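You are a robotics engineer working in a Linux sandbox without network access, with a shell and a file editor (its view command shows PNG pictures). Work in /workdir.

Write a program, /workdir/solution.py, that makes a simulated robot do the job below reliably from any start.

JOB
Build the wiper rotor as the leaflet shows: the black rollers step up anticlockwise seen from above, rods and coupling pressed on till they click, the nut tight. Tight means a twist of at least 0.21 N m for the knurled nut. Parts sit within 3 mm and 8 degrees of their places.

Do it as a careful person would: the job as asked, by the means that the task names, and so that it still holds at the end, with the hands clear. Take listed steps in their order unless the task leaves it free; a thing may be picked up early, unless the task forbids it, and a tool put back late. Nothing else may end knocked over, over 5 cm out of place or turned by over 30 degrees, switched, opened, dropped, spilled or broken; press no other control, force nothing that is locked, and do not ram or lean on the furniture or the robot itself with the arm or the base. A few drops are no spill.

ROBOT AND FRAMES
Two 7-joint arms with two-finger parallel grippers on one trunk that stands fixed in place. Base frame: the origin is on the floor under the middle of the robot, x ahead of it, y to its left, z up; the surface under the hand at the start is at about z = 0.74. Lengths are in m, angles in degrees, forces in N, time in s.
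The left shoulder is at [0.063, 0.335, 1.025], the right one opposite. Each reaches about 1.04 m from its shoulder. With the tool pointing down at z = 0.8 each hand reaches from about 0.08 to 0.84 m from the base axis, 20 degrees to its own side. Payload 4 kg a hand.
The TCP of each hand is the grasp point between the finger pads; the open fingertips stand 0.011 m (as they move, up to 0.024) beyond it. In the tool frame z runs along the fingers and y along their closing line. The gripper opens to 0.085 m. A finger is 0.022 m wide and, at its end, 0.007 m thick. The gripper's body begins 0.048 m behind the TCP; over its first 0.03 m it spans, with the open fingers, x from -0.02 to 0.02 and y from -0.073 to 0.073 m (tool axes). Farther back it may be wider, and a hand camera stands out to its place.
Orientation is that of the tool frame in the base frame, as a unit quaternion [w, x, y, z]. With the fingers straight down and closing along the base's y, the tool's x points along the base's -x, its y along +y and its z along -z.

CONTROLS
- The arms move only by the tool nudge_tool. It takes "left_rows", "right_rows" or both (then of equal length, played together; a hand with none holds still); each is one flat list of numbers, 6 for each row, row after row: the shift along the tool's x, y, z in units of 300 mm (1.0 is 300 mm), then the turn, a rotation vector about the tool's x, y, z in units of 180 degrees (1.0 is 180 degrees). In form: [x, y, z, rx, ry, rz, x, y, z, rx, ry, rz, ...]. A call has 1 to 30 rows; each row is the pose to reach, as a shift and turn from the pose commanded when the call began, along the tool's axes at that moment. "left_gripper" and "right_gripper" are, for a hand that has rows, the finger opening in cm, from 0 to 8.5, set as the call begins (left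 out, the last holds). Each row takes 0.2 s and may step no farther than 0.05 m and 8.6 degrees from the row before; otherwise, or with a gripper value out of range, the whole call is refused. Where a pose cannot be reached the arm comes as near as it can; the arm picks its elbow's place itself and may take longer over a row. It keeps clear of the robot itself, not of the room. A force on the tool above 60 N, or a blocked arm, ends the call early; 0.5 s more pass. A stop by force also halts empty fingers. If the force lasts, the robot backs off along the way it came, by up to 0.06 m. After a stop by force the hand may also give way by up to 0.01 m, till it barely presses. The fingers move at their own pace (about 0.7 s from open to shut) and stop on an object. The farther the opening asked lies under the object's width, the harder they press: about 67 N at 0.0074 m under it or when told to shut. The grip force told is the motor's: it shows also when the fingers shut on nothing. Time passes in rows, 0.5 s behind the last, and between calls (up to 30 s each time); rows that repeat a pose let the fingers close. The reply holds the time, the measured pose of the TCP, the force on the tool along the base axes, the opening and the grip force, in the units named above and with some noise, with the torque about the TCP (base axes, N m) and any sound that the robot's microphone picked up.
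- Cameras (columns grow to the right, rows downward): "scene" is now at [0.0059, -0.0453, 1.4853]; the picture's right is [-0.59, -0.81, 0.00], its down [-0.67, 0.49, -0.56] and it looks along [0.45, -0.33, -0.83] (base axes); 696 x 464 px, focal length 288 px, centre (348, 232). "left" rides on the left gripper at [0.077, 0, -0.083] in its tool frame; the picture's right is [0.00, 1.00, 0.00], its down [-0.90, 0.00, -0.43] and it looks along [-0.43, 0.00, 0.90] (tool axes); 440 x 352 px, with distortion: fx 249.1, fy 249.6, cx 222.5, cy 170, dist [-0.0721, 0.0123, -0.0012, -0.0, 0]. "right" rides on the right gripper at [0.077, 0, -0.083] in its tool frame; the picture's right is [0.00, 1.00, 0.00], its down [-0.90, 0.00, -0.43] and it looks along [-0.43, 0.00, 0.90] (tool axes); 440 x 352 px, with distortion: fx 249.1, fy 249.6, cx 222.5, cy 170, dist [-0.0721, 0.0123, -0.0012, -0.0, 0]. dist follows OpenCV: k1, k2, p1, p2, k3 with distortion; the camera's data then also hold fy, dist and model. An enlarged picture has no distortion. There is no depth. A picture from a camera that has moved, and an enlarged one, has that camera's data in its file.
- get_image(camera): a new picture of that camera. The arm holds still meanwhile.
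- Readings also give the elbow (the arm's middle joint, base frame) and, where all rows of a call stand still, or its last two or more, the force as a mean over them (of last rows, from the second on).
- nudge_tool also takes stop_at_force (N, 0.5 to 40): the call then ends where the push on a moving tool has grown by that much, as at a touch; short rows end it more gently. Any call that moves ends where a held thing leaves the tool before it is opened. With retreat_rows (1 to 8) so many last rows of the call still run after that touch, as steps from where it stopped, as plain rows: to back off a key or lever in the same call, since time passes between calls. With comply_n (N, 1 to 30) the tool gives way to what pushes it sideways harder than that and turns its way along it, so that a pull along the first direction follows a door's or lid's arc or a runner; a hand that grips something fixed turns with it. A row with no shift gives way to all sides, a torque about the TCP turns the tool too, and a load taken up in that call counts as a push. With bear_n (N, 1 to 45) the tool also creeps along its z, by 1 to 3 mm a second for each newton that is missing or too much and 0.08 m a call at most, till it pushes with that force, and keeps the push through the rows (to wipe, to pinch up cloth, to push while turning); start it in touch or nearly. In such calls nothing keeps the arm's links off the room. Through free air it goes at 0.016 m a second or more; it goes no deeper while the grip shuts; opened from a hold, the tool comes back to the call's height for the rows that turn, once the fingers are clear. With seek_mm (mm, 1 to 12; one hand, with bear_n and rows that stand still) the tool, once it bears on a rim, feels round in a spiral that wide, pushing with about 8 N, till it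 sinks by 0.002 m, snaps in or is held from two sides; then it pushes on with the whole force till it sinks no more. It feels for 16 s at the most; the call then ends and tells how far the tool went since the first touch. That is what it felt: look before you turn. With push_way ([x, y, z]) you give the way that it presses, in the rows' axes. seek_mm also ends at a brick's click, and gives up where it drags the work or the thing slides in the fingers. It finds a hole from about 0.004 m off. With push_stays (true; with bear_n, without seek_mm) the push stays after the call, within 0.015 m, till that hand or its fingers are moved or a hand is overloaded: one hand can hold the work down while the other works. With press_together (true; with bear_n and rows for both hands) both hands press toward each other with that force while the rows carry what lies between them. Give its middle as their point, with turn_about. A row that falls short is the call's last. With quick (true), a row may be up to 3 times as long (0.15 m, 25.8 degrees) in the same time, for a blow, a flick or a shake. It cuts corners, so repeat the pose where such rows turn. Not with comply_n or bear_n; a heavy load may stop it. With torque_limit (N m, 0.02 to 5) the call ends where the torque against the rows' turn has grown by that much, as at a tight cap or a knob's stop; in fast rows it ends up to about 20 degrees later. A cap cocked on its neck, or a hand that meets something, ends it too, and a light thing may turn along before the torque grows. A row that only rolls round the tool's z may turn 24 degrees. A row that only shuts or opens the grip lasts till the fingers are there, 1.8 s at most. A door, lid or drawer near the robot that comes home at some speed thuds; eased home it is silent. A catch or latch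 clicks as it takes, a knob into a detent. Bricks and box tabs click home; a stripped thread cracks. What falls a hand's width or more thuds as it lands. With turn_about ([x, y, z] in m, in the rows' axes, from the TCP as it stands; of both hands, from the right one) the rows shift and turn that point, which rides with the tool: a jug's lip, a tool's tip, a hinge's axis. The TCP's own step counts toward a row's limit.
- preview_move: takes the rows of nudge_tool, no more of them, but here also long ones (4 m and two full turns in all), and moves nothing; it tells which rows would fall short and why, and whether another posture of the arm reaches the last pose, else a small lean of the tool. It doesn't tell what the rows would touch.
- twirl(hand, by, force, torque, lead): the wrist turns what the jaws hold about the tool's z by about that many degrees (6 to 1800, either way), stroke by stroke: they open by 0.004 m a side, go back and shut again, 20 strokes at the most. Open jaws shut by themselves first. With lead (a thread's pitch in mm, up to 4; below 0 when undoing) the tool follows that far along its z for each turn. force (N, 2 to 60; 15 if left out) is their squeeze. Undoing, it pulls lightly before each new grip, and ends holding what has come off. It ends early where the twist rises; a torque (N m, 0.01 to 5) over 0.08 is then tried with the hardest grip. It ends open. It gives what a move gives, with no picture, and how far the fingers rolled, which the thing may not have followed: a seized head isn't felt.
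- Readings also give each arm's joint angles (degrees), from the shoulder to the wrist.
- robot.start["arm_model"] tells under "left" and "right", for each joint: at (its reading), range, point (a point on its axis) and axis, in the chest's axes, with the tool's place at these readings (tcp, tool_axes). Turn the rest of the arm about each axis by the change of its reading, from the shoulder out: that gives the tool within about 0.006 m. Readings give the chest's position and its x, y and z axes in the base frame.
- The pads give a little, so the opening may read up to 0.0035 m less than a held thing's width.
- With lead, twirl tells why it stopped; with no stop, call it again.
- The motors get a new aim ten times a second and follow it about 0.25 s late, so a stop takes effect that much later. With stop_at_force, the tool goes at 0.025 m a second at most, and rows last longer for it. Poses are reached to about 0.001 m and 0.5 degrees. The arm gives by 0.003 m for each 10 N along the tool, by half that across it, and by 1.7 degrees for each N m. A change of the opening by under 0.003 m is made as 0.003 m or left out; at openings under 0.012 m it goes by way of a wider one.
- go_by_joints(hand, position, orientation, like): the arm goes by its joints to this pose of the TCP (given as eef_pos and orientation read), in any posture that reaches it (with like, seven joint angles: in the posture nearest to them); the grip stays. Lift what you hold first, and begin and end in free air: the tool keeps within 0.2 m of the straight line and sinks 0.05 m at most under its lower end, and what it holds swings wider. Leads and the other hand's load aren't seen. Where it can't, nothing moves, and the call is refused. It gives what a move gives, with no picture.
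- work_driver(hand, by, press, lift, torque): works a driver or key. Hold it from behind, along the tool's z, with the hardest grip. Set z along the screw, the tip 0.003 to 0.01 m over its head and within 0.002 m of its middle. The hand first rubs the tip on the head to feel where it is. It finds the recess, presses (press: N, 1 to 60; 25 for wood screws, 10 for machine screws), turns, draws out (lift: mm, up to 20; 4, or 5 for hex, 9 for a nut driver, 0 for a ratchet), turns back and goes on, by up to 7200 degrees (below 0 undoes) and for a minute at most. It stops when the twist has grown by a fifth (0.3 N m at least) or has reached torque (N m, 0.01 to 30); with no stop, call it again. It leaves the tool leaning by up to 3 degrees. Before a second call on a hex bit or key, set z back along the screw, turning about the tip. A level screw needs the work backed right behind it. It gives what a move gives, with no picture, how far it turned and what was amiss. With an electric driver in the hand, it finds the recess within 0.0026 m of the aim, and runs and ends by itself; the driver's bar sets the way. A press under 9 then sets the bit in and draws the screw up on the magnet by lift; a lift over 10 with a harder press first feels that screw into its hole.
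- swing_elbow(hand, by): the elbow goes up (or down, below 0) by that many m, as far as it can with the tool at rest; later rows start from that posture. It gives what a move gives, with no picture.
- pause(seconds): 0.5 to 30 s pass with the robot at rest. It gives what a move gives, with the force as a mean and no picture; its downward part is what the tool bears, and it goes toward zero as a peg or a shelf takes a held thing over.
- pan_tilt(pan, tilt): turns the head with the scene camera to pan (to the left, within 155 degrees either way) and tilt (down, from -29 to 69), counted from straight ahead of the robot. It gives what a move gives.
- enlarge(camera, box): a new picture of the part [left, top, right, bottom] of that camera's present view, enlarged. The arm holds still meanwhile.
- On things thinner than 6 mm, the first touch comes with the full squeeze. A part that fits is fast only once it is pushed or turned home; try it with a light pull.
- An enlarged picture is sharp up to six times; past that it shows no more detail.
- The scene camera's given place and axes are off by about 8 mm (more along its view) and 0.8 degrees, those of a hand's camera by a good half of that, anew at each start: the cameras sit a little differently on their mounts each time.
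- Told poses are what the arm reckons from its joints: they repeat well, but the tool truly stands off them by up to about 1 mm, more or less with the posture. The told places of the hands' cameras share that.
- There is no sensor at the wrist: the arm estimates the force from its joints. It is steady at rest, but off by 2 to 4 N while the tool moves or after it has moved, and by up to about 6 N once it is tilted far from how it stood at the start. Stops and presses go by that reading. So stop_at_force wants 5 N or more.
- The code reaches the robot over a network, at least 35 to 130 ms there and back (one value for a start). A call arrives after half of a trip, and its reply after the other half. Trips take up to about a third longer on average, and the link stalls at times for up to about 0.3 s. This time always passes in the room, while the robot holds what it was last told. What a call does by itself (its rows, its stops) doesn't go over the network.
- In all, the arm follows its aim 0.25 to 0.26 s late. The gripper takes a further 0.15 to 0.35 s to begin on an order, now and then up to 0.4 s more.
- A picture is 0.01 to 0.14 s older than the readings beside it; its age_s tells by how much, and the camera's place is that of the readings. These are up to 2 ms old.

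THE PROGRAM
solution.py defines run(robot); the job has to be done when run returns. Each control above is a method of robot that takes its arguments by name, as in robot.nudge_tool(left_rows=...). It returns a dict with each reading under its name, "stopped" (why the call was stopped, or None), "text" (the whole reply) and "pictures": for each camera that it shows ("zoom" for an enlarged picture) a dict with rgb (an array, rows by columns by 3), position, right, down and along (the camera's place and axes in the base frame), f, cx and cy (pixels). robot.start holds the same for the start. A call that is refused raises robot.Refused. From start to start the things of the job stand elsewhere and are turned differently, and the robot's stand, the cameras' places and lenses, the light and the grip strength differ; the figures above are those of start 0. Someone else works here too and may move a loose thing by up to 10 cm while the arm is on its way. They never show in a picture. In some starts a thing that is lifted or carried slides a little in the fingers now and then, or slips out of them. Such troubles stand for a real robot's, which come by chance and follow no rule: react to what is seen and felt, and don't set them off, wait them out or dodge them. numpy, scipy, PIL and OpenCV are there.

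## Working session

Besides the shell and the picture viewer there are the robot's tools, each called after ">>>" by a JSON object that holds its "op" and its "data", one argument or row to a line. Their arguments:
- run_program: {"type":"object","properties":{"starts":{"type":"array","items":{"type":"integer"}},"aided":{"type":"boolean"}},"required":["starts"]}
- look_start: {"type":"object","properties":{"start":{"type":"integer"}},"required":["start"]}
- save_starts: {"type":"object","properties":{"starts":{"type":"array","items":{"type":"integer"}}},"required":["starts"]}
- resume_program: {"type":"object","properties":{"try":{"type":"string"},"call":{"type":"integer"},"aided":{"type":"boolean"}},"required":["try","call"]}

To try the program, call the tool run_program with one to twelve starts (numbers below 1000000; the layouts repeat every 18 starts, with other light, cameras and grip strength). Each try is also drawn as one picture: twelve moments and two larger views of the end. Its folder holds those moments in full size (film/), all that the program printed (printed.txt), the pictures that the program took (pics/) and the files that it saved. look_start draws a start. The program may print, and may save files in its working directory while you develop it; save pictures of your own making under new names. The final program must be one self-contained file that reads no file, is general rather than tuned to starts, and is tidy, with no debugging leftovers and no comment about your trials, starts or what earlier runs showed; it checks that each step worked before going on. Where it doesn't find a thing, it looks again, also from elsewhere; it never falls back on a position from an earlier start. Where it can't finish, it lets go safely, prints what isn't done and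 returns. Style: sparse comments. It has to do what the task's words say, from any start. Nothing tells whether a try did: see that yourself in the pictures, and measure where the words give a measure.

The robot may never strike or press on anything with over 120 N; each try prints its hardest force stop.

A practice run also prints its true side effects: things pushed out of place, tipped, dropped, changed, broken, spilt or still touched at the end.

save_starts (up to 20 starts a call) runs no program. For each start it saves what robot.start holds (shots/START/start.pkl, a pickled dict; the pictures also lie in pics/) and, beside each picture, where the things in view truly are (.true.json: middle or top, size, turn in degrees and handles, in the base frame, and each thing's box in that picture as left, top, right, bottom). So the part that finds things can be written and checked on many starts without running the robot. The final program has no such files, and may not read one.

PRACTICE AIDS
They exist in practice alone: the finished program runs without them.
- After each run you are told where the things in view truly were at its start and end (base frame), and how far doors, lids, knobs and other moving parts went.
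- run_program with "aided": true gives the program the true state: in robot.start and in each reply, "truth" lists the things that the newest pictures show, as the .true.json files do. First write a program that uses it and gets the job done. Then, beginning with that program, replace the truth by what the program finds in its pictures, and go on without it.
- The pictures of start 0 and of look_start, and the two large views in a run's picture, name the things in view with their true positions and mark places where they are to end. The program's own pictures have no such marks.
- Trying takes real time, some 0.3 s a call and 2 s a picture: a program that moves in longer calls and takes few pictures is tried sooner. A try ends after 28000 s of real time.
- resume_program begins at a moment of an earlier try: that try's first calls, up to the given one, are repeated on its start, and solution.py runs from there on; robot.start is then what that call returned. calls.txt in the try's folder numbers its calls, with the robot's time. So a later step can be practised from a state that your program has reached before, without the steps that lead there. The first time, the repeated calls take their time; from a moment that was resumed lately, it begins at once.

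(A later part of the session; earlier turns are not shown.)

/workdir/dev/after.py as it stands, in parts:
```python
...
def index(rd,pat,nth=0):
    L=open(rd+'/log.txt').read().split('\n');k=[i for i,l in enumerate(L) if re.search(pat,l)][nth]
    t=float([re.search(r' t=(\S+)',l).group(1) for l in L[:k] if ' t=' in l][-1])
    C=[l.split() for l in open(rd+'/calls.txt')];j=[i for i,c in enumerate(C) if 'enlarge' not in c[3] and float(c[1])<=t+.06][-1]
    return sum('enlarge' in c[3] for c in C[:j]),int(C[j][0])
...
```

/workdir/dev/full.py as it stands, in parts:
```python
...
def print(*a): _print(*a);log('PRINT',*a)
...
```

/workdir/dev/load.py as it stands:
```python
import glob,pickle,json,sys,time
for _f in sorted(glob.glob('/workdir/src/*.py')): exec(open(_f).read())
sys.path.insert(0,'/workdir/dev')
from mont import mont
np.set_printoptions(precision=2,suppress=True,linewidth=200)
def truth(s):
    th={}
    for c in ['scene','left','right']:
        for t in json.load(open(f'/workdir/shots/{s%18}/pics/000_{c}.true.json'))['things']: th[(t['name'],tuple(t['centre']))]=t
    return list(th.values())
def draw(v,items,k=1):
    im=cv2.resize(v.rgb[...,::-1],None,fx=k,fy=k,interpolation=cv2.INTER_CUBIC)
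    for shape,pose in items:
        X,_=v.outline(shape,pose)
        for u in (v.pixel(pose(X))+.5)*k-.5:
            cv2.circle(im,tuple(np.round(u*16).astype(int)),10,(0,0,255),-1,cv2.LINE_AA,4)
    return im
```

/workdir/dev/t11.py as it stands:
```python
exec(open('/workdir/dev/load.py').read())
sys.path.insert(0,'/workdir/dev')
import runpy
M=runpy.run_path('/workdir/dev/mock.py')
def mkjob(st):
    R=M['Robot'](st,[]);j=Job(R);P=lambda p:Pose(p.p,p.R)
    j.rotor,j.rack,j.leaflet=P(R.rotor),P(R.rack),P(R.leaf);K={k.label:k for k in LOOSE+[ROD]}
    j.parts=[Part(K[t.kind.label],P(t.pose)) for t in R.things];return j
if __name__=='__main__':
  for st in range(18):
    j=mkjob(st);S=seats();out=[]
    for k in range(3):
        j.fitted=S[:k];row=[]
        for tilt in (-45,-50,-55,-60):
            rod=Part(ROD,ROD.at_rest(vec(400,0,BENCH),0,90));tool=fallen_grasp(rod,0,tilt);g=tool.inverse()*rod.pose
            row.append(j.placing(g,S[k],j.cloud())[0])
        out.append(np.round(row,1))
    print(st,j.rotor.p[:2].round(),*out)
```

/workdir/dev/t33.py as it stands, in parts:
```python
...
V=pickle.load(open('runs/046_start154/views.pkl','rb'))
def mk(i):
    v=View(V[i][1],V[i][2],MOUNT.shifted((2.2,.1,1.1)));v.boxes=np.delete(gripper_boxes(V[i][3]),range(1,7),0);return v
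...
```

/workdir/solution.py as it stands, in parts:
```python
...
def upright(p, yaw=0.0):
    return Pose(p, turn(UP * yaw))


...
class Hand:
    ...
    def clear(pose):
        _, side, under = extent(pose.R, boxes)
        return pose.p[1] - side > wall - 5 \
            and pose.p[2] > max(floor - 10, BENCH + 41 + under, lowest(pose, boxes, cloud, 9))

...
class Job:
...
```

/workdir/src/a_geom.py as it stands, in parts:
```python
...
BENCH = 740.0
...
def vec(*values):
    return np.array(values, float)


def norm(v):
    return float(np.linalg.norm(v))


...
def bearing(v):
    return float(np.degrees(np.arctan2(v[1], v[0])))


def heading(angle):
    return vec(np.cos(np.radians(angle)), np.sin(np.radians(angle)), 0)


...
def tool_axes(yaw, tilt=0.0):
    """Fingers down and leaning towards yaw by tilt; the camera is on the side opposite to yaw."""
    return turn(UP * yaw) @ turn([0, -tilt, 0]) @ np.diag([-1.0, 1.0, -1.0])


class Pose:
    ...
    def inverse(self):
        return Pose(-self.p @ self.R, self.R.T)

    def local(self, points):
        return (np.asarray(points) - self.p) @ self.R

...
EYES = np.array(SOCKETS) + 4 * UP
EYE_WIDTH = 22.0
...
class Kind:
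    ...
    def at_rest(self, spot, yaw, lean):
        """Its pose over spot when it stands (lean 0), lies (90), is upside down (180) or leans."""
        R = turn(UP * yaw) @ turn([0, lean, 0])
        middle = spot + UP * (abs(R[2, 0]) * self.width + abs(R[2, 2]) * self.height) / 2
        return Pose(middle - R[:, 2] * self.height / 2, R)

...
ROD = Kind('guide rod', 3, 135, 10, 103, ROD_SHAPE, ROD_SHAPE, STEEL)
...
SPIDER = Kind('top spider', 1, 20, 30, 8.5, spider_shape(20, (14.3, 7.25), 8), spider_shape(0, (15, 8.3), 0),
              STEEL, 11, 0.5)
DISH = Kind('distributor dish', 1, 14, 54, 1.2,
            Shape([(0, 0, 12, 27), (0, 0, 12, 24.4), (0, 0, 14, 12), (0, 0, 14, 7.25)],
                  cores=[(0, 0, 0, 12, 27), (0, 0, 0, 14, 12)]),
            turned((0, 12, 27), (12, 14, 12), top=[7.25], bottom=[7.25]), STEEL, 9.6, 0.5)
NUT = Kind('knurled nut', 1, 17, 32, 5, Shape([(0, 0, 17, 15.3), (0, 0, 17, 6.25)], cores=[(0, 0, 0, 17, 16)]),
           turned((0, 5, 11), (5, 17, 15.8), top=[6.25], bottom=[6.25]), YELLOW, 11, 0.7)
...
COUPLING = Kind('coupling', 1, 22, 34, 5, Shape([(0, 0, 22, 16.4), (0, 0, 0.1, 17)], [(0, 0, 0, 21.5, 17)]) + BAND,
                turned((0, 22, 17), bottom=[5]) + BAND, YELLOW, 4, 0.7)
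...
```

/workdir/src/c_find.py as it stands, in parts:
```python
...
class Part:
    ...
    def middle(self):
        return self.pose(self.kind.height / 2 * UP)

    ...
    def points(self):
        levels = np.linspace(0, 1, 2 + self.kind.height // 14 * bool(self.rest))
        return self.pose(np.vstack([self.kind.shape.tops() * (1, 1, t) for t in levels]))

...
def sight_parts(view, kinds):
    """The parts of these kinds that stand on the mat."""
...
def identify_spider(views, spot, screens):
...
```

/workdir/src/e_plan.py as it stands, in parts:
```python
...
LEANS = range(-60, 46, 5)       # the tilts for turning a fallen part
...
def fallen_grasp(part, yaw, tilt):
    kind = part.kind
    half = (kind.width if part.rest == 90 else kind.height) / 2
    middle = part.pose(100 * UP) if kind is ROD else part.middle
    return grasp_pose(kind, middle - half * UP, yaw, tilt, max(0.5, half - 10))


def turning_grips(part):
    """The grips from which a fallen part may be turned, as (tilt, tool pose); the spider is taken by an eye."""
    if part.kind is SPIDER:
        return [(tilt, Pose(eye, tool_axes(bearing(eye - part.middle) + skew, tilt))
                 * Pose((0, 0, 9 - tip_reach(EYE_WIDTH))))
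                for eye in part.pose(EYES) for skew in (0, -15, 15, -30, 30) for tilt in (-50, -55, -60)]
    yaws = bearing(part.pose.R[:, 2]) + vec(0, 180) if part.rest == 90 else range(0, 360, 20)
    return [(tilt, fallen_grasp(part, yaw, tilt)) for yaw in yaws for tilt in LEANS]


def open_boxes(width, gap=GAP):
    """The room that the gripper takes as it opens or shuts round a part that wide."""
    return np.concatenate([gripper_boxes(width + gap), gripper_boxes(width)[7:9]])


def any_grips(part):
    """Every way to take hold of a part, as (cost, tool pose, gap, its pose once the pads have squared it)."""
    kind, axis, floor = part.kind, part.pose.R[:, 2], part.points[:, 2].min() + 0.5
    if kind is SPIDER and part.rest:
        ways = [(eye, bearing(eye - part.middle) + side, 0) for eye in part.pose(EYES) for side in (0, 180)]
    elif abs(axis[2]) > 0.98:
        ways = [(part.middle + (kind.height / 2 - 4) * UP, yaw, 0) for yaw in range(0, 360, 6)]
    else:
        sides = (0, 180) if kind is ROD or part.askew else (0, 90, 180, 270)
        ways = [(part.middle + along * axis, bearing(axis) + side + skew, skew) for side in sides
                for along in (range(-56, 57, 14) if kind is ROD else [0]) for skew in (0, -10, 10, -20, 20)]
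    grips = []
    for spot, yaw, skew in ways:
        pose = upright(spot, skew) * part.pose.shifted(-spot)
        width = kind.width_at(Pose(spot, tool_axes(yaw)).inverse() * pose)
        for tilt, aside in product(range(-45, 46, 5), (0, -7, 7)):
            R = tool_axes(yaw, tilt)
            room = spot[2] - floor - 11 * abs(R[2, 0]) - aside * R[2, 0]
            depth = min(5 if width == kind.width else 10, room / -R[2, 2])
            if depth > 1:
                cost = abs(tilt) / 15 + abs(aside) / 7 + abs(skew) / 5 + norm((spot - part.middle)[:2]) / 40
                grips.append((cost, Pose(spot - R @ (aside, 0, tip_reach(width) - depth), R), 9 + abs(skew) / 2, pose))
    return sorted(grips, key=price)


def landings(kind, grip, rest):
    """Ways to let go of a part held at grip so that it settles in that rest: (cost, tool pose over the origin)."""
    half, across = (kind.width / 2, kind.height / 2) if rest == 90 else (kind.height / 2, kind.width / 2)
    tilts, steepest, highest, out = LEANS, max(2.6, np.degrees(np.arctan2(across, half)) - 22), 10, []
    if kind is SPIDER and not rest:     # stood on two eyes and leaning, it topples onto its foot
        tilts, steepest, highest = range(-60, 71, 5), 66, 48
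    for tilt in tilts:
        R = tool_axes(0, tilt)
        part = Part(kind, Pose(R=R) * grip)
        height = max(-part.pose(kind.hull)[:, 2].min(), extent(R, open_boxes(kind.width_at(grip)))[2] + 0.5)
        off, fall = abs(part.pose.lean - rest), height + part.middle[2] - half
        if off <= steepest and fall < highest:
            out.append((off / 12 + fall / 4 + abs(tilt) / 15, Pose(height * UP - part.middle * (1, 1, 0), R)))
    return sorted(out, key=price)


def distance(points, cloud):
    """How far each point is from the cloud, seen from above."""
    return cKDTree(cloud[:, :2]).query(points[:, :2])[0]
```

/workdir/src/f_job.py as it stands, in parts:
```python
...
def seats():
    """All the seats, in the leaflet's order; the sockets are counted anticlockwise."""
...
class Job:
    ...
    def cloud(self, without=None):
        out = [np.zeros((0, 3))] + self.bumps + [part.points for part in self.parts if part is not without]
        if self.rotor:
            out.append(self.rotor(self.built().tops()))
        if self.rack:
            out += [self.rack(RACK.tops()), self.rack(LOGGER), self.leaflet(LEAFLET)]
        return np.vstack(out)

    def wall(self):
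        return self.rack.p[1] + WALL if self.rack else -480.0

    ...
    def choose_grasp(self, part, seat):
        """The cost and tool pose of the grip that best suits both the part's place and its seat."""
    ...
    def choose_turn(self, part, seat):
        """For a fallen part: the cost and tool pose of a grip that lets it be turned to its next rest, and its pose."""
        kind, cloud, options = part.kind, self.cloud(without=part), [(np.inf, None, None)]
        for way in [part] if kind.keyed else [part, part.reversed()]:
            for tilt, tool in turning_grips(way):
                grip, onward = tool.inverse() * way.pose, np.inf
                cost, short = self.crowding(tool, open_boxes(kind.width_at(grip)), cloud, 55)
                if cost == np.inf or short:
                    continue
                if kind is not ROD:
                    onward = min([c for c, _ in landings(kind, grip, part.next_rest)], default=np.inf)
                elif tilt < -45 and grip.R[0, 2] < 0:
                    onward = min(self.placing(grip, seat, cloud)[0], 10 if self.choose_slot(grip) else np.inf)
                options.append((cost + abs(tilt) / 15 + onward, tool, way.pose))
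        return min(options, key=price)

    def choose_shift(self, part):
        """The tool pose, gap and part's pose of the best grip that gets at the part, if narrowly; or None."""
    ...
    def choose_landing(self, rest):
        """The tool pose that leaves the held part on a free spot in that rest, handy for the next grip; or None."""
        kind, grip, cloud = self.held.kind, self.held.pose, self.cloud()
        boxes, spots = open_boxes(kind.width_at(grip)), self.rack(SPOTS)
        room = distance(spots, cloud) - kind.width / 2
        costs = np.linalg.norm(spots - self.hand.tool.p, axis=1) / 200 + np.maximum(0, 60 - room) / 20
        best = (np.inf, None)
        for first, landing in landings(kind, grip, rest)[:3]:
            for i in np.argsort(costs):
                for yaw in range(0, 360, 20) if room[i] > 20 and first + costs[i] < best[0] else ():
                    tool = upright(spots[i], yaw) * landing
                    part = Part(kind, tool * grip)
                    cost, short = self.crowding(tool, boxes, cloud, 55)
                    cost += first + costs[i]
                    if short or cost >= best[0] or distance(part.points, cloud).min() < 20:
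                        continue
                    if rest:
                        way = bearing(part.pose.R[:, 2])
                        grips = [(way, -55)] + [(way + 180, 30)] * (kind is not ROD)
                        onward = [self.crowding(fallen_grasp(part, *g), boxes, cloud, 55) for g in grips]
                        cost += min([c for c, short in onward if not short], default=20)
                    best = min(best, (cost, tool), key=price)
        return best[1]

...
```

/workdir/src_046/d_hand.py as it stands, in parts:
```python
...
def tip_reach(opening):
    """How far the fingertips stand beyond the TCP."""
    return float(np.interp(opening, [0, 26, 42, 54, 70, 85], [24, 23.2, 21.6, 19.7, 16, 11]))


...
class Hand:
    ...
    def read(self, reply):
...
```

```bash
cd /workdir; sed -n 1,200p dev/mock.py | cut -c1-260
```

```text
"""Offline stand-in for the robot: kinematics, crude contacts and a ray-cast picture. usage: mock.py start [solution] [fault...]"""
import sys,os,pickle,json,runpy,time
import numpy as np, cv2
G={}
for f in ('a_geom','b_vision','d_hand','e_plan'): exec(open(f'/workdir/src/{f}.py').read(),G)
globals().update({k:v for k,v in G.items() if not k.startswith('__')})
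THREAD_RUN=11
STEELC,BRASS=(150,150,152),(190,160,70)
TUBES={ROD:[(0,0,0,129,5,0,STEELC),(0,0,129,130.5,4.5,0,STEELC),(0,0,130.5,132,3.8,0,STEELC),(0,0,132,133.5,3.1,0,STEELC),(0,0,133.5,135,2.5,0,(200,200,200))],RING:[(0,0,0,9,10.7,6.3,(190,135,75))],BLACK:[(0,0,0,20,12.8,7.3,(25,25,27))],
 WHITE:[(0,0,0,36,12.8,7.3,(225,225,228))],DISH:[(0,0,0,12,27,24.4,STEELC),(0,0,0,3,25,7,(110,110,112)),(0,0,0,14,12,7.25,STEELC)],
 NUT:[(0,0,5,17,15.6,6.25,BRASS),(0,0,0,5,10.7,6.25,BRASS)],COUPLING:[(0,0,8,12,17,5.3,(25,25,25)),(0,0,0,22,16.8,5.3,(220,170,40)),(0,0,15,22,6,0,(220,170,40))],
 SPIDER:[(0,0,0,20,14.5,7.25,STEELC)]+[(s[0],s[1],0,8,11,5.6,STEELC) for s in SOCKETS]}
ROTOR=[(0,0,0,12,60,0,(120,120,124))]+[(x,y,12,20,10.6,6.7,(175,175,178)) for x,y,_ in SOCKETS]+[(x,y,a,b,r-.3,0,STEELC) for x,y,a,b,r in SHAFT.cores]
class Thing:
    def __init__(s,kind,pose): s.kind,s.pose,s.on=kind,pose,False
def cast(eye,D,things,boxes):
    n=len(D);T=(BENCH-eye[2])/np.minimum(D[:,2],-1e-3);C=np.tile(vec(55,88,68),(n,1))
    def put(i,t,ok,col,N):
        ok=ok&(t>1)&(t<T[i]);j=i[ok];T[j]=t[ok];C[j]=vec(*col)*(0.55+0.45*np.clip(N[ok]@vec(.3,.3,.9),-.5,1))[:,None]
    Dn=D/np.linalg.norm(D,axis=1)[:,None]
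    def near(c,r):
        v=c-eye;return np.nonzero(v@v-(Dn@v)**2<r*r)[0]
    for tubes,P in things:
        for x,y,z0,z1,r,ri,col in tubes:
            i=near(P((x,y,(z0+z1)/2)),np.hypot(r,(z1-z0)/2)+1)
            if not len(i): continue
            o=P.local(eye)-(x,y,0);d=D[i]@P.R
            for z,sg in((z1,1),(z0,-1)):
                t=(z-o[2])/(d[:,2]+1e-12);q=np.hypot(*(o[:2]+t[:,None]*d[:,:2]).T)
                put(i,t,(q<r)&(q>=ri),col,np.tile(sg*P.R[:,2],(len(i),1)))
            for rr,sg in((r,-1),(ri,1)):
                if not rr: continue
                a=(d[:,:2]**2).sum(1)+1e-12;b=d[:,:2]@o[:2];disc=b*b-a*(o[:2]@o[:2]-rr*rr)
                t=(-b+sg*np.sqrt(np.maximum(disc,0)))/a;p=o+t[:,None]*d
                put(i,t,(disc>0)&(p[:,2]>z0)&(p[:,2]<z1),vec(*col)*(1 if sg<0 else .6),(-sg*p*(1,1,0)/rr)@P.R.T)
    for lo,hi,P,col in boxes:
        lo,hi=vec(*lo),vec(*hi);i=near(P((lo+hi)/2),norm(hi-lo)/2+1)
        if not len(i): continue
        o=P.local(eye);d=D[i]@P.R+1e-12;a,b=(lo-o)/d,(hi-o)/d;m=np.minimum(a,b);t=m.max(1)
        put(i,t,t<np.maximum(a,b).min(1),col,(-np.eye(3)[m.argmax(1)]*np.sign(d))@P.R.T)
    return C
class Robot:
    class Refused(Exception): pass
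    def __init__(s,start,faults):
        s.start=pickle.load(open(f'/workdir/shots/{start%18}/start.pkl','rb'));s.rng=np.random.default_rng(start);s.faults=faults
        th={}
        for c in ['scene','left','right']:
            for t in json.load(open(f'/workdir/shots/{start%18}/pics/000_{c}.true.json'))['things']: th[(t['name'],tuple(t['centre']))]=t
        K={'thrust ring':RING,'short roller':BLACK,'long roller':WHITE,'top spider':SPIDER,'distributor dish':DISH};s.things=[];rods=[]
        for t in th.values():
            p=vec(1000*t['centre'][0],1000*t['centre'][1],BENCH);yaw=[v for k,v in t.items() if 'turn' in k or 'yaw' in k][0]
            if t['name']=='rotor shaft': s.rotor=upright(p,yaw-90)
            elif t['name']=='guide rod': rods.append(p)
            elif t['name'] in K: s.things.append(Thing(K[t['name']],upright(p,yaw)))
        s.rack=upright(min(rods,key=lambda p:p[1])-(0,60,0));s.leaf=s.rack*upright((50,-45,0));s.things+=[Thing(ROD,upright(s.rack(q))) for q in RACK_SLOTS]
        for k in LOOSE:
            while sum(t.kind is k for t in s.things)<k.count:
                p=s.rack((s.rng.uniform(-400,0),s.rng.uniform(-200,330),0))
                if min(norm(p-t.pose.p)-30*(t.kind is SPIDER) for t in s.things)>62 and norm(p-s.rotor.p)>100: s.things.append(Thing(k,upright(p)))
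        s.tool={};s.w={'left':85,'right':85};s.t=0;s.held=None;s.F=0;s.tq=0;s.calls=0;s.pics=0;s.trim=np.r_[s.rng.normal(0,2.5,3),s.rng.normal(0,.3,3)];s.picks=0;s.carry=0;s.sunk=0
        s.C=Chain(s.start,'right');s.q=vec(*s.start['right_joint angles']);s.hits=set()
        for h in s.w: w,x,y,z=s.start[h+'_orientation'];s.tool[h]=Pose(1000*vec(*s.start[h+'_eef_pos']),Rotation.from_quat([x,y,z,w]).as_matrix())
    def reply(s,stopped=None,heard=''):
        r=dict(stopped=stopped,text=heard,clock=s.t,pictures={});s.calls+=1
        for h,T in s.tool.items():
            x,y,z,w=Rotation.from_matrix(T.R).as_quat()
            r.update({h+'_eef_pos':list(T.p/1000),h+'_orientation':[w,x,y,z],h+'_opening':s.w[h]/1000,h+'_force':[0,0,s.F],h+'_ft_torque':[0,0,s.tq+s.rng.normal(0,.12)],h+'_joint angles':list(s.q),h+'_elbow':list(s.C.forward(s.q)[1][3]/1000),h+'_grasp_force':5
        return r
    def floor(s,t,free=False):
        q=s.rotor.local(t.pose.p);r=np.hypot(*q[:2]);k=t.kind
        if r>60 or t.pose.lean>20: return BENCH
        below=[o for o in s.things if o is not t and o.on and norm((o.pose.p-t.pose.p)[:2])<4 and o.kind is not ROD]
        if r<2.5: z=max([BENCH+SHOULDER]+[o.pose.p[2]+o.kind.height for o in below]);return z+(max(0,getattr(t,'run',THREAD_RUN)) if k is NUT else 4 if k is COUPLING else 0)
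        if min(norm((q-c)[:2]) for c in SOCKETS)<2.5: return BENCH+ROD_FOOT if k is ROD else max([BENCH+20]+[o.pose.p[2]+o.kind.height for o in below])
        return BENCH+12
    def lay(s,t,p,yaw,lean=90):
        on=norm((p-s.rotor.p)[:2])<60
        t.pose=t.kind.at_rest(vec(p[0],p[1],BENCH+12*on),yaw,0 if lean==180 and not t.kind.keyed else lean)
    def grip(s,w):
        T=s.tool['right']
        if s.held and w>s.held.kind.width:
            t=s.held;s.held=None;s.F=s.tq=s.sunk=0;z=s.floor(t);t.on=z>BENCH+12 or z==BENCH+ROD_FOOT
            cone=np.degrees(np.arctan2(t.kind.width,t.kind.height));ln=t.pose.lean
            if ln>max(cone,5): s.lay(t,t.pose((0,0,t.kind.height/2)),bearing(t.pose.R[:,2]),180 if ln>180-cone else 90)
            elif ln>4 and not t.on: t.pose=upright((*t.pose((0,0,t.kind.height/2))[:2],BENCH),0)
            else:
                if not t.on and t.pose.p[2]-z>4: print('MOCK drop',t.kind.label,t.pose.p[2]-z)
                xy=min([s.rotor.p]+[s.rotor(c) for c in SOCKETS],key=lambda c:norm((c-t.pose.p)[:2]))[:2] if t.on else t.pose.p[:2]
                t.pose=upright((*xy,z),t.pose.yaw)
        if not s.held:
            for t in s.things:
                a=T.local(t.pose(np.linspace(0,t.kind.height,30)[:,None]*UP));a=a[(abs(a[:,0])<12)&(a[:,2]>-16)&(a[:,2]<tip_reach(t.kind.width)+2)&(abs(a[:,1])<s.w['right']/2)]
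                if len(a) and w<t.kind.width:
                    t.pose=t.pose.shifted(-a[0,1]*T.R[:,1])
                    if t.pose.lean>45 and not t.kind.keyed and (T.R.T@t.pose.R[:,2])[2]>0: t.pose=t.pose*Pose(t.kind.height*UP,turn([0,180,0]))
                    s.held,s.g=t,T.inverse()*t.pose;s.carry=0;s.picks+=not t.on;break
        s.w['right']=s.held.kind.width-1.5 if s.held else w
    def nudge_tool(s,left_rows=None,right_rows=None,left_gripper=None,right_gripper=None,stop_at_force=None,quick=False,torque_limit=None,bear_n=None,push_way=None,seek_mm=None):
        if bear_n:
            s.F=bear_n;s.sunk=bear_n/1.2*bool(s.held);s.t+=1.4;return s.reply(None,'heard: snap' if bear_n>(20 if not s.held else 13) else '')
        h='left' if left_rows else 'right';rows=np.array(left_rows or right_rows).reshape(-1,6);assert 1<=len(rows)<=30
        O=s.tool[h].shifted(-s.sunk*UP*(h=='right'));P=[O]+[O*Pose(300*r[:3],turn(180*r[3:])) for r in rows]
        for a,b in zip(P,P[1:]):
            v=turn_of(a.R.T@b.R);lim=3 if quick else 1
            if norm(b.p-a.p)>50*lim or norm(v)>(24 if norm(v[:2])<.01 else 8.6*lim): print('MOCK refused',norm(b.p-a.p),v);raise s.Refused('row')
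        s.t+=.2*len(rows)+.6
        if h=='left':
            s.tool[h]=P[-1];return s.reply()
        if right_gripper is not None: s.grip(10*right_gripper)
        heard='';F0=s.F;tq0=s.tq
        for a,b in zip(P,P[1:]):
            sp=posture(b)
            if sp[0]>734 or abs(sp[2])>175 or sp[1]>120: print('MOCK posture',np.round(sp),b.p.round())
            n=1+int(max(norm(b.p-a.p)/(.5 if stop_at_force else 50),norm(turn_of(a.R.T@b.R))/3*bool(torque_limit)))
            for k in range(1,n+1):
                T=Pose(a.p+(b.p-a.p)*k/n,a.R@turn(turn_of(a.R.T@b.R)*k/n));t=s.held
                if t:
                    yaw=t.pose.yaw;t.pose=T*s.g;s.carry+=norm((T.p-s.tool[h].p)[:2])
                    if t.kind is NUT and t.on:
                        t.run=getattr(t,'run',THREAD_RUN)+wrap(t.pose.yaw-yaw)*THREAD_PITCH/360;over=-t.run*360/THREAD_PITCH-35
                        if over>0:
                            t.run+=over*THREAD_PITCH/360
                            if 'weak' not in s.faults:
                                M=upright(s.rotor.p,-over)*Pose(-s.rotor.p);s.rotor=M*s.rotor
                                for o in s.things:
                                    if o.on and o is not t: o.pose=M*o.pose
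                        s.tq=min(max(0,-t.run*360/THREAD_PITCH*.009),max(0,s.tq-.1*wrap(t.pose.yaw-yaw)))
                    s.sunk=max(0,s.floor(t)-t.pose(t.kind.hull)[:,2].min());s.F=1.2*s.sunk;T=T.shifted(s.sunk*UP);t.pose=T*s.g
                    if t.kind in(ROD,COUPLING) and s.F>11 and F0<=11 and s.floor(t)>BENCH: heard='heard: snap'
                    if s.slips(): s.tool[h]=T;return s.reply('the held thing left the tool','heard: thud')
                s.tool[h]=T
                if k==n: s.track(T)
                if stop_at_force and s.F-F0>stop_at_force: return s.reply('force',heard)
                if torque_limit and s.tq-tq0>torque_limit: return s.reply('torque',heard)
        return s.reply(None,heard)
    def swing_elbow(s,hand,by): print('MOCK swing');return s.reply()
    def pause(s,seconds): s.t+=seconds;return s.reply()
    def track(s,G):
        for _ in range(3):
            T,P,A=s.C.forward(s.q);e=np.r_[(G.p-T.p)/1000,np.radians(turn_of(G.R@T.R.T))]
            s.q=s.q+np.degrees(np.linalg.pinv(np.vstack([np.cross(A,T.p-P).T/1000,A.T]),1e-3)@e)
        s.watch(G,P)
    def watch(s,T,P):
        def once(*a):
            if a[0] not in s.hits: print('MOCK',*a,'t',round(s.t))
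            s.hits.add(a[0])
        if (abs(s.q)>[175,126,175,145,175,117,175]).any(): once('limit',s.q.round())
        if P[3,1]-62<s.rack.p[1]-250: once('elbow at wall',P[3].round())
        B=gripper_boxes(s.w['right'])
        if T.p[1]-extent(T.R,B)[1]<s.rack.p[1]-250: once('hand at wall',T.p.round())
        if T.p[2]-extent(T.R,B)[2]<BENCH-1: once('hand in mat',T.p.round())
        for name,X in [(t.kind.label,t.pose(t.kind.hull)) for t in s.things if t is not s.held]+[('furniture',np.vstack([s.rack(RACK.tops()),s.leaf(LEAFLET)])),('shaft',s.rotor((DISC+SHAFT).tops()))]:
            q=T.local(X)[:,None]
            if ((q>B[:,0]+1.5)&(q<B[:,1]-1.5)).all(-1).any(): once('touch '+name,T.p.round())
    def go_by_joints(s,hand,position,orientation,like):
        w,x,y,z=orientation;G=Pose(1000*vec(*position),Rotation.from_quat([x,y,z,w]).as_matrix());q0,q1=s.q,vec(*like)
        E=s.C.forward(q1)[0]
        if norm(E.p-G.p)>3 or norm(turn_of(E.R.T@G.R))>1 or (abs(q1)>[175,126,175,145,175,117,175]).any(): print('MOCK jump refused',G.p.round(),q1.round(),norm(E.p-G.p));raise s.Refused('joints')
        s.t+=.8+abs(q1-q0).max()/20;s.jumps=getattr(s,'jumps',0)+1
        for s.q in np.linspace(q0,q1,12)[1:]:
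            T,P,_=s.C.forward(s.q);s.watch(T,P);s.carry+=norm((T.p-s.tool[hand].p)[:2]);s.tool[hand]=T
            if s.held:
                s.held.pose=T*s.g
                if s.slips(): return s.reply('the held thing left the tool','heard: thud')
        s.tool[hand]=G
        if s.held: s.held.pose=G*s.g
        return s.reply()
    def slips(s):
        t=s.held
        for f in s.faults:
            if f==f'seat{s.picks}' and s.floor(t)>BENCH+12*(t.kind is not ROD) and s.floor(t)!=BENCH+12 or f==f'slot{s.picks}' and t.pose.p[2]>BENCH+10:
                s.faults=[g for g in s.faults if g!=f];s.grip(85);s.w['right']=0;print('MOCK slide',t.kind.label,t.pose.p.round());return True
            if f==f'drop{s.picks}' and s.carry>60:
                s.faults=[g for g in s.faults if g!=f];s.held=None;s.w['right']=0;s.lay(t,t.pose.p+np.r_[s.rng.normal(0,15,2),0],s.rng.uniform(0,360),180 if 'flip' in s.faults else 90);print('MOCK slip',t.kind.label,t.pose.p.round())
                return True
    def enlarge(s,camera,box):
        l,t,r,b=box;k=min(440/(r-l),352/(b-t));W,H=int(round((r-l)*k)),int(round((b-t)*k));f=LENS_F*k*.95;c=((LENS_CENTRE-(l,t))*k-(W/2,H/2))*.95+(W/2,H/2)
        T=s.tool['right'];told=T*MOUNT;E=told.varied(s.trim);u,v=np.meshgrid(np.arange(W)+.5,np.arange(H)+.5)
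        D=np.stack([(u-c[0])/f,(v-c[1])/f,1+0*u],-1).reshape(-1,3)@E.R.T
        boxes=[((-19,-79.5,0),(19,79.5,30),s.rack,(200,200,205)),((0,0,0),(1,420,300),s.leaf*Pose(R=turn([0,27.5,0])),(235,230,225))]+[(a,b,T,(40,40,42)) for a,b in gripper_boxes(s.w['right'])[7:]]
        for t in s.things:
            if t.kind is SPIDER: boxes+=[((12,-5.5,0),(35,5.5,8),t.pose*upright((0,0,0),120*j),STEELC) for j in range(3)]
        C=cast(E.p,D,[(TUBES[t.kind],t.pose) for t in s.things]+[(ROTOR,s.rotor)],boxes).reshape(H,W,3)
        rgb=np.clip(cv2.GaussianBlur(C,(0,0),.9)+s.rng.normal(0,1.5,C.shape),0,255).astype(np.uint8);s.pics+=1;s.t+=.2
        return dict(pictures=dict(zoom=dict(rgb=rgb,position=told.p/1000,right=told.R[:,0],down=told.R[:,1],along=told.R[:,2],f=f,cx=c[0],cy=c[1])))
if __name__=='__main__':
    st=int(sys.argv[1]);d=f'/workdir/mock/{st}';os.system(f'rm -rf {d};mkdir -p {d};cp /workdir/solution.py {d}');os.chdir(d);t0=time.time()
    R=Robot(st,sys.argv[2:]);runpy.run_path('solution.py')['run'](R)
    print('MOCK end',st,'on',sum(t.on for t in R.things),'/',len(R.things),'t %.0f jumps %d calls %d pics %d real %.0f'%(R.t,R.jumps,R.calls,R.pics,time.time()-t0))
```

```bash
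cd /workdir; cat > dev/t34.py <<'EOF'
exec(open('/workdir/dev/t11.py').read().split("if __name__")[0])
rng=np.random.default_rng(0);S=seats();bad=0;n=0
for st in range(18):
    j=mkjob(st);j.fitted=S[:15];j.parts=[p for p in j.parts if p.kind in (SPIDER,DISH,NUT,COUPLING)]
    sp=[p for p in j.parts if p.kind is SPIDER][0];out=[]
    t=time.time();c,tool=j.choose_grasp(sp,S[15]);out.append('grasp %.1f rel %.0f tilt %.0f (%.1fs)'%(c,(bearing(tool.R[:,1])-sp.pose.yaw)%30,180-tool.lean,time.time()-t))
    home=sp.pose.p.copy()
    for k in range(5):
        while True:
            p=home+(j.rotor.p-home)*rng.random()*.7+np.r_[rng.normal(0,60,2),0]
            sp.pose=SPIDER.at_rest(vec(*p[:2],BENCH),rng.random()*360,180)
            if distance(sp.points,j.cloud(without=sp)).min()>4 and sp.points[:,1].min()>j.wall()-8 and j.rack.local(sp.middle)[0]>-415 and norm(p-j.rotor.p)>90: break
        c,tool,pose=j.choose_turn(sp,S[15]);n+=1
        if c<np.inf:
            j.parts.remove(sp);j.held=Part(SPIDER,tool.inverse()*pose);j.hand.tool=tool
            l=j.choose_landing(0)
            out.append('%.0f t%.0f '%(c,180-tool.lean)+('l%.0f lean%.0f'%(180-l.lean,(l*j.held.pose).lean) if l else 'NOLAND'));j.held=None;j.parts.append(sp)
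        else:
            g=j.choose_shift(sp);out.append('SHIFT' if g else 'NONE')
    print(st,' | '.join(out),flush=True)
EOF
python dev/t34.py
```

```text
0 grasp 1.6 rel 15 tilt 0 (1.6s) | 21 t55 l70 lean55 | 21 t55 l70 lean55 | 21 t55 l70 lean55 | 23 t60 l70 lean50 | 23 t50 l70 lean60
1 grasp 2.6 rel 15 tilt 12 (1.5s) | 22 t50 l70 lean60 | 24 t50 l70 lean60 | 24 t60 l70 lean50 | 21 t60 l70 lean50 | 23 t50 l70 lean60
2 grasp 1.6 rel 15 tilt 0 (1.6s) | 21 t50 l70 lean60 | SHIFT | 42 t50 l70 lean60 | 21 t55 l70 lean55 | 25 t50 l70 lean60
3 grasp 2.9 rel 15 tilt 12 (0.6s) | 26 t50 l70 lean60 | SHIFT | SHIFT | 23 t55 l70 lean55 | SHIFT
4 grasp 2.1 rel 15 tilt 6 (0.8s) | 26 t50 l70 lean60 | 21 t55 l70 lean55 | 24 t60 l70 lean50 | SHIFT | 21 t55 l70 lean55
5 grasp 1.6 rel 15 tilt 0 (1.1s) | 22 t50 l70 lean60 | SHIFT | 24 t55 l70 lean55 | SHIFT | 26 t50 l70 lean60
6 grasp 2.1 rel 15 tilt 6 (0.9s) | SHIFT | SHIFT | 21 t50 l70 lean60 | SHIFT | 20 t55 l70 lean55
7 grasp 1.6 rel 15 tilt 0 (0.6s) | 21 t50 l70 lean60 | 23 t50 l70 lean60 | 24 t50 l70 lean60 | 24 t60 l70 lean50 | 23 t55 l70 lean55
8 grasp 2.1 rel 15 tilt 6 (1.4s) | 23 t60 l70 lean50 | 21 t50 l70 lean60 | 20 t55 l70 lean55 | 23 t50 l70 lean60 | 22 t60 l70 lean50
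9 grasp 2.4 rel 15 tilt 12 (0.6s) | 21 t55 l70 lean55 | SHIFT | 21 t55 l70 lean55 | 21 t55 l70 lean55 | 23 t55 l70 lean55
10 grasp 1.6 rel 15 tilt 0 (0.8s) | 21 t55 l70 lean55 | 25 t55 l70 lean55 | 21 t55 l70 lean55 | SHIFT | 23 t55 l70 lean55
11 grasp 2.4 rel 15 tilt 12 (0.2s) | 28 t50 l70 lean60 | 23 t55 l70 lean55 | SHIFT | SHIFT | SHIFT
12 grasp 1.7 rel 15 tilt 0 (0.2s) | SHIFT | 26 t50 l70 lean60 | 25 t55 l70 lean55 | SHIFT | 22 t50 l70 lean60
13 grasp 1.6 rel 15 tilt 0 (0.8s) | 23 t60 l70 lean50 | SHIFT | 21 t50 l70 lean60 | SHIFT | SHIFT
14 grasp 2.8 rel 15 tilt 18 (0.6s) | SHIFT | SHIFT | 25 t55 l70 lean55 | SHIFT | 24 t50 l70 lean60
15 grasp 1.6 rel 15 tilt 0 (0.8s) | 25 t50 l70 lean60 | 21 t50 l70 lean60 | 23 t60 l70 lean50 | 23 t60 l70 lean50 | 21 t55 l70 lean55
16 grasp 1.9 rel 15 tilt 0 (0.3s) | SHIFT | SHIFT | SHIFT | SHIFT | SHIFT
17 grasp 2.1 rel 15 tilt 6 (0.7s) | 64 t60 l70 lean50 | 21 t55 l70 lean55 | SHIFT | SHIFT | SHIFT
```

```bash
cd /workdir; cat > /tmp/ed.py <<'EOF'
def sub(f,a,b):
    s=open('src/'+f).read(); assert s.count(a)==1,(f,a,s.count(a)); open('src/'+f,'w').write(s.replace(a,b))
s=open('src/e_plan.py').read();a=s.index('def turning_grips');b=s.index('def open_boxes')
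open('src/e_plan.py','w').write(s[:a]+'''def turning_yaws(part, skews=(0, -15, 15, -30, 30)):
    """The yaws from which a fallen part may be gripped so as to turn it."""
    if part.kind is SPIDER:
        return [bearing(eye - part.middle) + skew for eye in part.pose(EYES) for skew in skews]
    return bearing(part.pose.R[:, 2]) + vec(0, 180) if part.rest == 90 else range(0, 360, 20)


'''+s[b:])
sub('e_plan.py','''    kind = part.kind
    half = (kind.width if''','''    kind = part.kind
    if kind is SPIDER:
        eye = max(part.pose(EYES), key=lambda eye: eye @ heading(yaw))
        return Pose(eye, tool_axes(yaw, tilt)) * Pose((0, 0, 9 - tip_reach(EYE_WIDTH)))
    half = (kind.width if''')
sub('e_plan.py','''        ways = [(eye, bearing(eye - part.middle) + side, 0) for eye in part.pose(EYES) for side in (0, 180)]''',
'''        ways = [(eye, bearing(eye - part.middle) + side, 0) for eye in part.pose(EYES) for side in (0, 180)]''')
sub('f_job.py','''            for tilt, tool in turning_grips(way):
                grip,''','''            for yaw, tilt in product(turning_yaws(way), LEANS):
                tool = fallen_grasp(way, yaw, tilt)
                grip,''')
sub('f_job.py','''                        grips = [(way, -55)] + [(way + 180, 30)] * (kind is not ROD)
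''','''                        grips = [(way, -55)] + [(way + 180, 30)] * (kind is not ROD)
                        if kind is SPIDER:
                            grips = [(way, -55) for way in turning_yaws(part, [0])]
''')
EOF
python /tmp/ed.py; awk 'length>120 {print FILENAME": "$0}' src/*.py
cat > dev/t35.py <<'EOF'
exec(open('/workdir/dev/t11.py').read().split("if __name__")[0])
rng=np.random.default_rng(0);S=seats()
for st in (2,3,6,11,13,16,17):
    j=mkjob(st);j.fitted=S[:15];j.parts=[p for p in j.parts if p.kind in (SPIDER,DISH,NUT,COUPLING)]
    sp=[p for p in j.parts if p.kind is SPIDER][0];out=[]
    home=sp.pose.p.copy()
    for k in range(4):
        while True:
            p=home+(j.rotor.p-home)*rng.random()*.7+np.r_[rng.normal(0,60,2),0]
            sp.pose=SPIDER.at_rest(vec(*p[:2],BENCH),rng.random()*360,180)
            if distance(sp.points,j.cloud(without=sp)).min()>4 and sp.points[:,1].min()>j.wall()-8 and j.rack.local(sp.middle)[0]>-415 and norm(p-j.rotor.p)>90: break
        t0=time.time();o=''
        for _ in range(3):
            c,tool,pose=j.choose_turn(sp,S[15])
            if c<np.inf:
                j.parts.remove(sp);j.held=Part(SPIDER,tool.inverse()*pose);j.hand.tool=tool
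                l=j.choose_landing(0)
                o+='%.0f t%.0f '%(c,180-tool.lean)+('l%.0f lean%.0f'%(180-l.lean,(l*j.held.pose).lean) if l else 'NOLAND');j.held=None;j.parts.append(sp);break
            g=j.choose_shift(sp)
            if not g: o+='NONE';break
            j.parts.remove(sp);j.held=Part(SPIDER,g[0].inverse()*g[2]);j.hand.tool=g[0]
            for r in (0,90,180):
                l=j.choose_landing(r)
                if l: break
            sp.pose=l*j.held.pose;o+='SHIFT t%.0f r%d lean %.0f > '%(180-g[0].lean,r,sp.pose.lean);j.held=None;j.parts.append(sp)
            if r==0: break
        out.append(o+' %.0fs'%(time.time()-t0))
    print(st,' | '.join(out),flush=True)
EOF
python dev/t35.py
```

```text
2 24 t45 l70 lean65 3s | 23 t55 l70 lean55 1s | 21 t60 l65 lean55 1s | 21 t45 l70 lean65 1s
3 24 t60 l70 lean50 2s | SHIFT t0 r180 lean 180 > 20 t55 l70 lean55 6s | SHIFT t0 r180 lean 180 > 20 t55 l70 lean55 7s | SHIFT t5 r180 lean 180 > 20 t55 l70 lean55 24s
6 25 t45 l70 lean65 1s | SHIFT t0 r180 lean 180 > 19 t55 l70 lean55 20s | 25 t45 l70 lean65 1s | SHIFT t0 r180 lean 180 > 19 t55 l70 lean55 19s
11 SHIFT t0 r180 lean 180 > 20 t55 l70 lean55 28s | SHIFT t15 r180 lean 180 > 21 t55 l70 lean55 37s | SHIFT t0 r180 lean 180 > 20 t55 l70 lean55 28s | SHIFT t0 r180 lean 180 > 20 t55 l70 lean55 29s
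13 25 t45 l70 lean65 1s | 24 t45 l70 lean65 1s | 21 t45 l70 lean65 1s | SHIFT t0 r180 lean 180 > 20 t55 l70 lean55 17s
16 SHIFT t0 r180 lean 180 > 21 t45 l70 lean65 24s | SHIFT t0 r180 lean 180 > 20 t55 l70 lean55 24s | SHIFT t0 r180 lean 180 > 19 t55 l70 lean55 19s | SHIFT t0 r180 lean 180 > 20 t55 l70 lean55 19s
17 26 t45 l70 lean65 1s | 21 t55 l70 lean55 1s | SHIFT t0 r180 lean 180 > 20 t55 l70 lean55 22s | 25 t50 l70 lean60 1s
```

```bash
cd /workdir; sed -i 's/range(-60, 71, 5), 66, 48/range(-60, 71, 5), 61, 48/' src/e_plan.py; cat dev/redrop.py; cat dev/short.py; cat > dev/t36.py <<'EOF'
exec(open('/workdir/dev/t33.py').read().split("if __name__")[0])
for i in range(120,138):
    v=mk(i);t=time.time();f=sight_parts(v,[SPIDER])
    if f: print(i,[(p.rest,p.middle.round(),round(p.merit,2)) for p in f],'%.1fs'%(time.time()-t))
for i in (119,138):
    t=time.time();r=identify_spider([mk(i)],vec(*(V[i][1]['position'][:2]*0+((520,-320) if i==119 else (550,-320))),740),[]);print(i,r and (r.rest,r.middle,r.merit),time.time()-t)
EOF
python dev/t36.py; sed -n '/== top spider/,$p' runs/046_start154/log.txt | head -16 | cut -c1-150; grep -nE "^ *[0-9]+ +80[0-9]\.|^ *[0-9]+ +81[0-2]\." runs/046_start154/calls.txt | cut -c1-120
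```

```text
"""redrop.py run_dir 'regex#nth' : builds solution.py to carry on just after that logged loss, to the end of that step (+ N more)."""
import sys,re,subprocess,os,numpy as np
sys.path.insert(0,'/workdir/dev')
from after import index
rd,pat=sys.argv[1:3];pat,_,nth=pat.partition('#');nth=int(nth or 0);more=int((sys.argv[3:]or[0])[0])
L=open(rd+'/log.txt').read().split('\n');k=[i for i,l in enumerate(L) if re.search(pat,l)][nth]
s=[i for i in range(k) if L[i].startswith('== ')][-1];step=L[s][3:].split(' cpu')[0]
p=[re.search(r'fit pinpoint \[(.*?)\]',l) for l in L[s:k]];p=[float(v) for v in [x for x in p if x][-1][1].split()]
open('/tmp/hook.py','w').write(f'''
UNTIL=STATE['done']+1+{more}
_prep0=_prep
def _prep(self):
    _prep0(self);part=min(self.parts,key=lambda q:norm(q.pose.p-{p}));self.parts.remove(part)
    if part.kind is ROD: self.slot=part.pose.p
    self.held=Part(part.kind,Pose((0,0,part.kind.pinch+22),turn([0,180,0])))
''')
subprocess.run(['python','/workdir/dev/resume.py',rd,step,'/tmp/hook.py','dev/short.py']);print('USE CALL',index(rd,pat,nth)[1],step)
def _ins4(self,name,step,*a):
    log('==',name);bad=0
    for _ in range(6):
        try: return step(*a)
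        except (Trouble,self.robot.Refused) as t:
            print(name,t)
            if 'to be had' in str(t): break
    raise GiveUp(name)
Job.insist=_ins4
123 [(0, array([ 567., -346.,  750.]), 0.72)] 1.4s
125 [(0, array([ 564., -348.,  750.]), 0.71)] 0.9s
127 [(180, array([ 567., -344.,  750.]), 0.67)] 1.3s
129 [(180, array([ 567., -344.,  750.]), 0.69)] 1.0s
134 [(0, array([ 567., -344.,  750.]), 0.73)] 1.2s
135 [(0, array([ 567., -344.,  750.]), 0.72)] 1.3s
136 [(0, array([ 565., -344.,  750.]), 0.73)] 1.0s
137 [(0, array([ 565., -344.,  750.]), 0.74)] 0.9s
119 (0, array([ 506.16, -308.35,  750.33]), np.float64(0.9331306990881459)) 5.433503150939941
138 (180, array([ 566.8 , -343.14,  750.45]), np.float64(0.8726415094339622)) 5.396572589874268
== top spider cpu 288
  grasp [ 506.1 -308.6  740. ] [np.float64(1.6250711895674976) <<run_path>.Pose object at 0x7f38d41a3050>]
play<go<travel t=790.2 [ 598.7 -133.5  919. ] F [-0.3  0.1 -0.4] w 44.2 g 0 
jump<travel<pick t=792.3 [ 571.3 -184.7  910.5] F [-0.2 -0.4 -1.2] w 44.2 g 0  [ 16  36  -1  81   1  62 -52]
jump<travel<pick t=796.1 [ 505.7 -308.7  813. ] F [ 0.5  0.5 -0.1] w 44.2 g 0  [  2  36  -1 105   1  39   7]
  [80] fit pinpoint [ 506.2 -308.3  740.3] y 43.4 d [0.2 0.1 0.3] [ 0.   0.  -0.2] sup 0.93
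play<go<pick t=797.6 [ 506.  -307.7  786.6] F [0.4 0.3 1.1] w 44.2 g 0 
play<go<pick t=798.9 [ 505.8 -308.8  772.3] F [ 0.6 -1.2  0.6] w 44.2 g 0 
play<grip<pick t=800.5 [ 506.3 -308.7  772.4] F [ 0.6 -0.9  0.4] w 30.1 g 56 
play<go<lift t=801.7 [ 506.7 -309.3  798. ] F [ 0.9  0.4 -2.6] w 30.1 g 56 
play<go<travel t=802.9 [ 506.3 -308.5  822.5] F [-0.1  0.5 -1.6] w 30.1 g 56 
jump<travel<carry t=805.0 [ 508.4 -303.1  822.7] F [ 0.3  0.3 -1.7] w 30.1 g 56  [  3  35  -1 103   0  42  32]
play<go<travel t=807.2 [ 508.3 -304.2  986.3] F [ 0.4  0.  -1.8] w 30.1 g 56 
jump<travel<carry t=808.5 [ 532.2 -261.2  989. ] F [ 0.3 -0.5  0.2] w 0.0 g 42 hand): the held thing left the tool; the commanded pose is n heard: thu
PRINT top spider: the move was cut short
play<grip<trace_loss t=810.1 [ 531.6 -263.1  989. ] F [ 1.5 -0.5  0. ] w 40.0 g 0 
420:420 800.5 s nudge_tool
421:421 801.7 s nudge_tool
422:422 802.9 s nudge_tool
423:423 805.0 s go_by_joints
424:424 807.2 s nudge_tool
425:425 808.5 s go_by_joints
426:426 810.1 s nudge_tool
427:427 811.7 s nudge_tool
```

```bash
cd /workdir; cat > dev/skewed.py <<'EOF'

_sr=Job.see_rotor; SKEW=[7]
def _skew(self,*a):
    v,p=_sr(self,*a)
    if self.held and self.held.kind is SPIDER and SKEW: return v,p*upright((0,0,0),SKEW[0])
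    return v,p
Job.see_rotor=_skew
_in0=Job.insert
def _in1(self,seat):
    try: _in0(self,seat)
    finally: SKEW.clear()
Job.insert=_in1
EOF
python dev/redrop.py runs/046_start154 'PRINT top spider: the move was cut short' 1; cat dev/skewed.py >> solution.py; python -c "import ast;ast.parse(open('solution.py').read())"
```

```text
call 412 clock 786.6 [('top spider', [506, -309, 740]), ('distributor dish', [654, -319, 740]), ('knurled nut', [377, -297, 740]), ('coupling', [621, -219, 740])]
USE CALL 425 top spider
```

>>> {"op": "resume_program", "data": {
  "try": "046_start154",
  "call": 425
}}

```text
start 154: the program ran to its end; ended at 1647 s after 266 calls; force stops 0; side effects: none; picture: runs/047_start154/film.png
truly, at the start (base frame, m): rotor shaft middle [0.571, -0.098, 0.836], turned -81.0 degrees; thrust ring middle [0.724, -0.054, 0.744], turned 150.0 degrees; short roller middle [0.317, 0.127, 0.75], turned -96.0 degrees; long roller middle [0.595, 0.175, 0.758], turned 33.0 degrees; long roller middle [0.363, -0.175, 0.758], turned -11.0 degrees; thrust ring middle [0.61, 0.117, 0.744], turned 33.0 degrees; long roller middle [0.548, 0.064, 0.758], turned 147.0 degrees; short roller middle [0.337, 0.044, 0.75], turned -66.0 degrees; long roller middle [0.386, -0.055, 0.758], turned -131.0 degrees; thrust ring middle [0.519, 0.112, 0.744], turned 20.0 degrees; long roller middle [0.357, -0.227, 0.758], turned 34.0 degrees; long roller middle [0.487, -0.204, 0.758], turned -147.0 degrees; short roller middle [0.495, 0.044, 0.75], turned 92.0 degrees; top spider middle [0.496, -0.306, 0.75], turned -107.0 degrees; distributor dish middle [0.655, -0.319, 0.747], turned -99.0 degrees; guide rod middle [0.725, -0.185, 0.807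], turned -90.0 degrees
truly, at the end (base frame, m): rotor shaft middle [0.572, -0.098, 0.836], turned -72.0 degrees; thrust ring middle [0.582, -0.055, 0.765], turned 74.0 degrees; short roller middle [0.605, -0.128, 0.851], turned -144.0 degrees; long roller middle [0.53, -0.111, 0.843], turned 26.0 degrees; long roller middle [0.604, -0.127, 0.823], turned 170.0 degrees; thrust ring middle [0.605, -0.128, 0.765], turned 137.0 degrees; long roller middle [0.605, -0.128, 0.787], turned -75.0 degrees; short roller middle [0.531, -0.111, 0.815], turned -72.0 degrees; long roller middle [0.582, -0.054, 0.807], turned 70.0 degrees; thrust ring middle [0.53, -0.111, 0.765], turned -21.0 degrees; long roller middle [0.582, -0.054, 0.843], turned 48.0 degrees; long roller middle [0.531, -0.111, 0.787], turned -129.0 degrees; short roller middle [0.582, -0.054, 0.779], turned -171.0 degrees; top spider middle [0.581, -0.105, 0.873], turned 47.0 degrees; distributor dish middle [0.573, -0.098, 0.89], turned -92.0 degrees; guide rod middle [0.582, -0.055, 0.812], turned -27.0 degrees
top spider the top spider did not go on
top spider the move was cut short
top spider the move was cut short
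The rotor is built.
```

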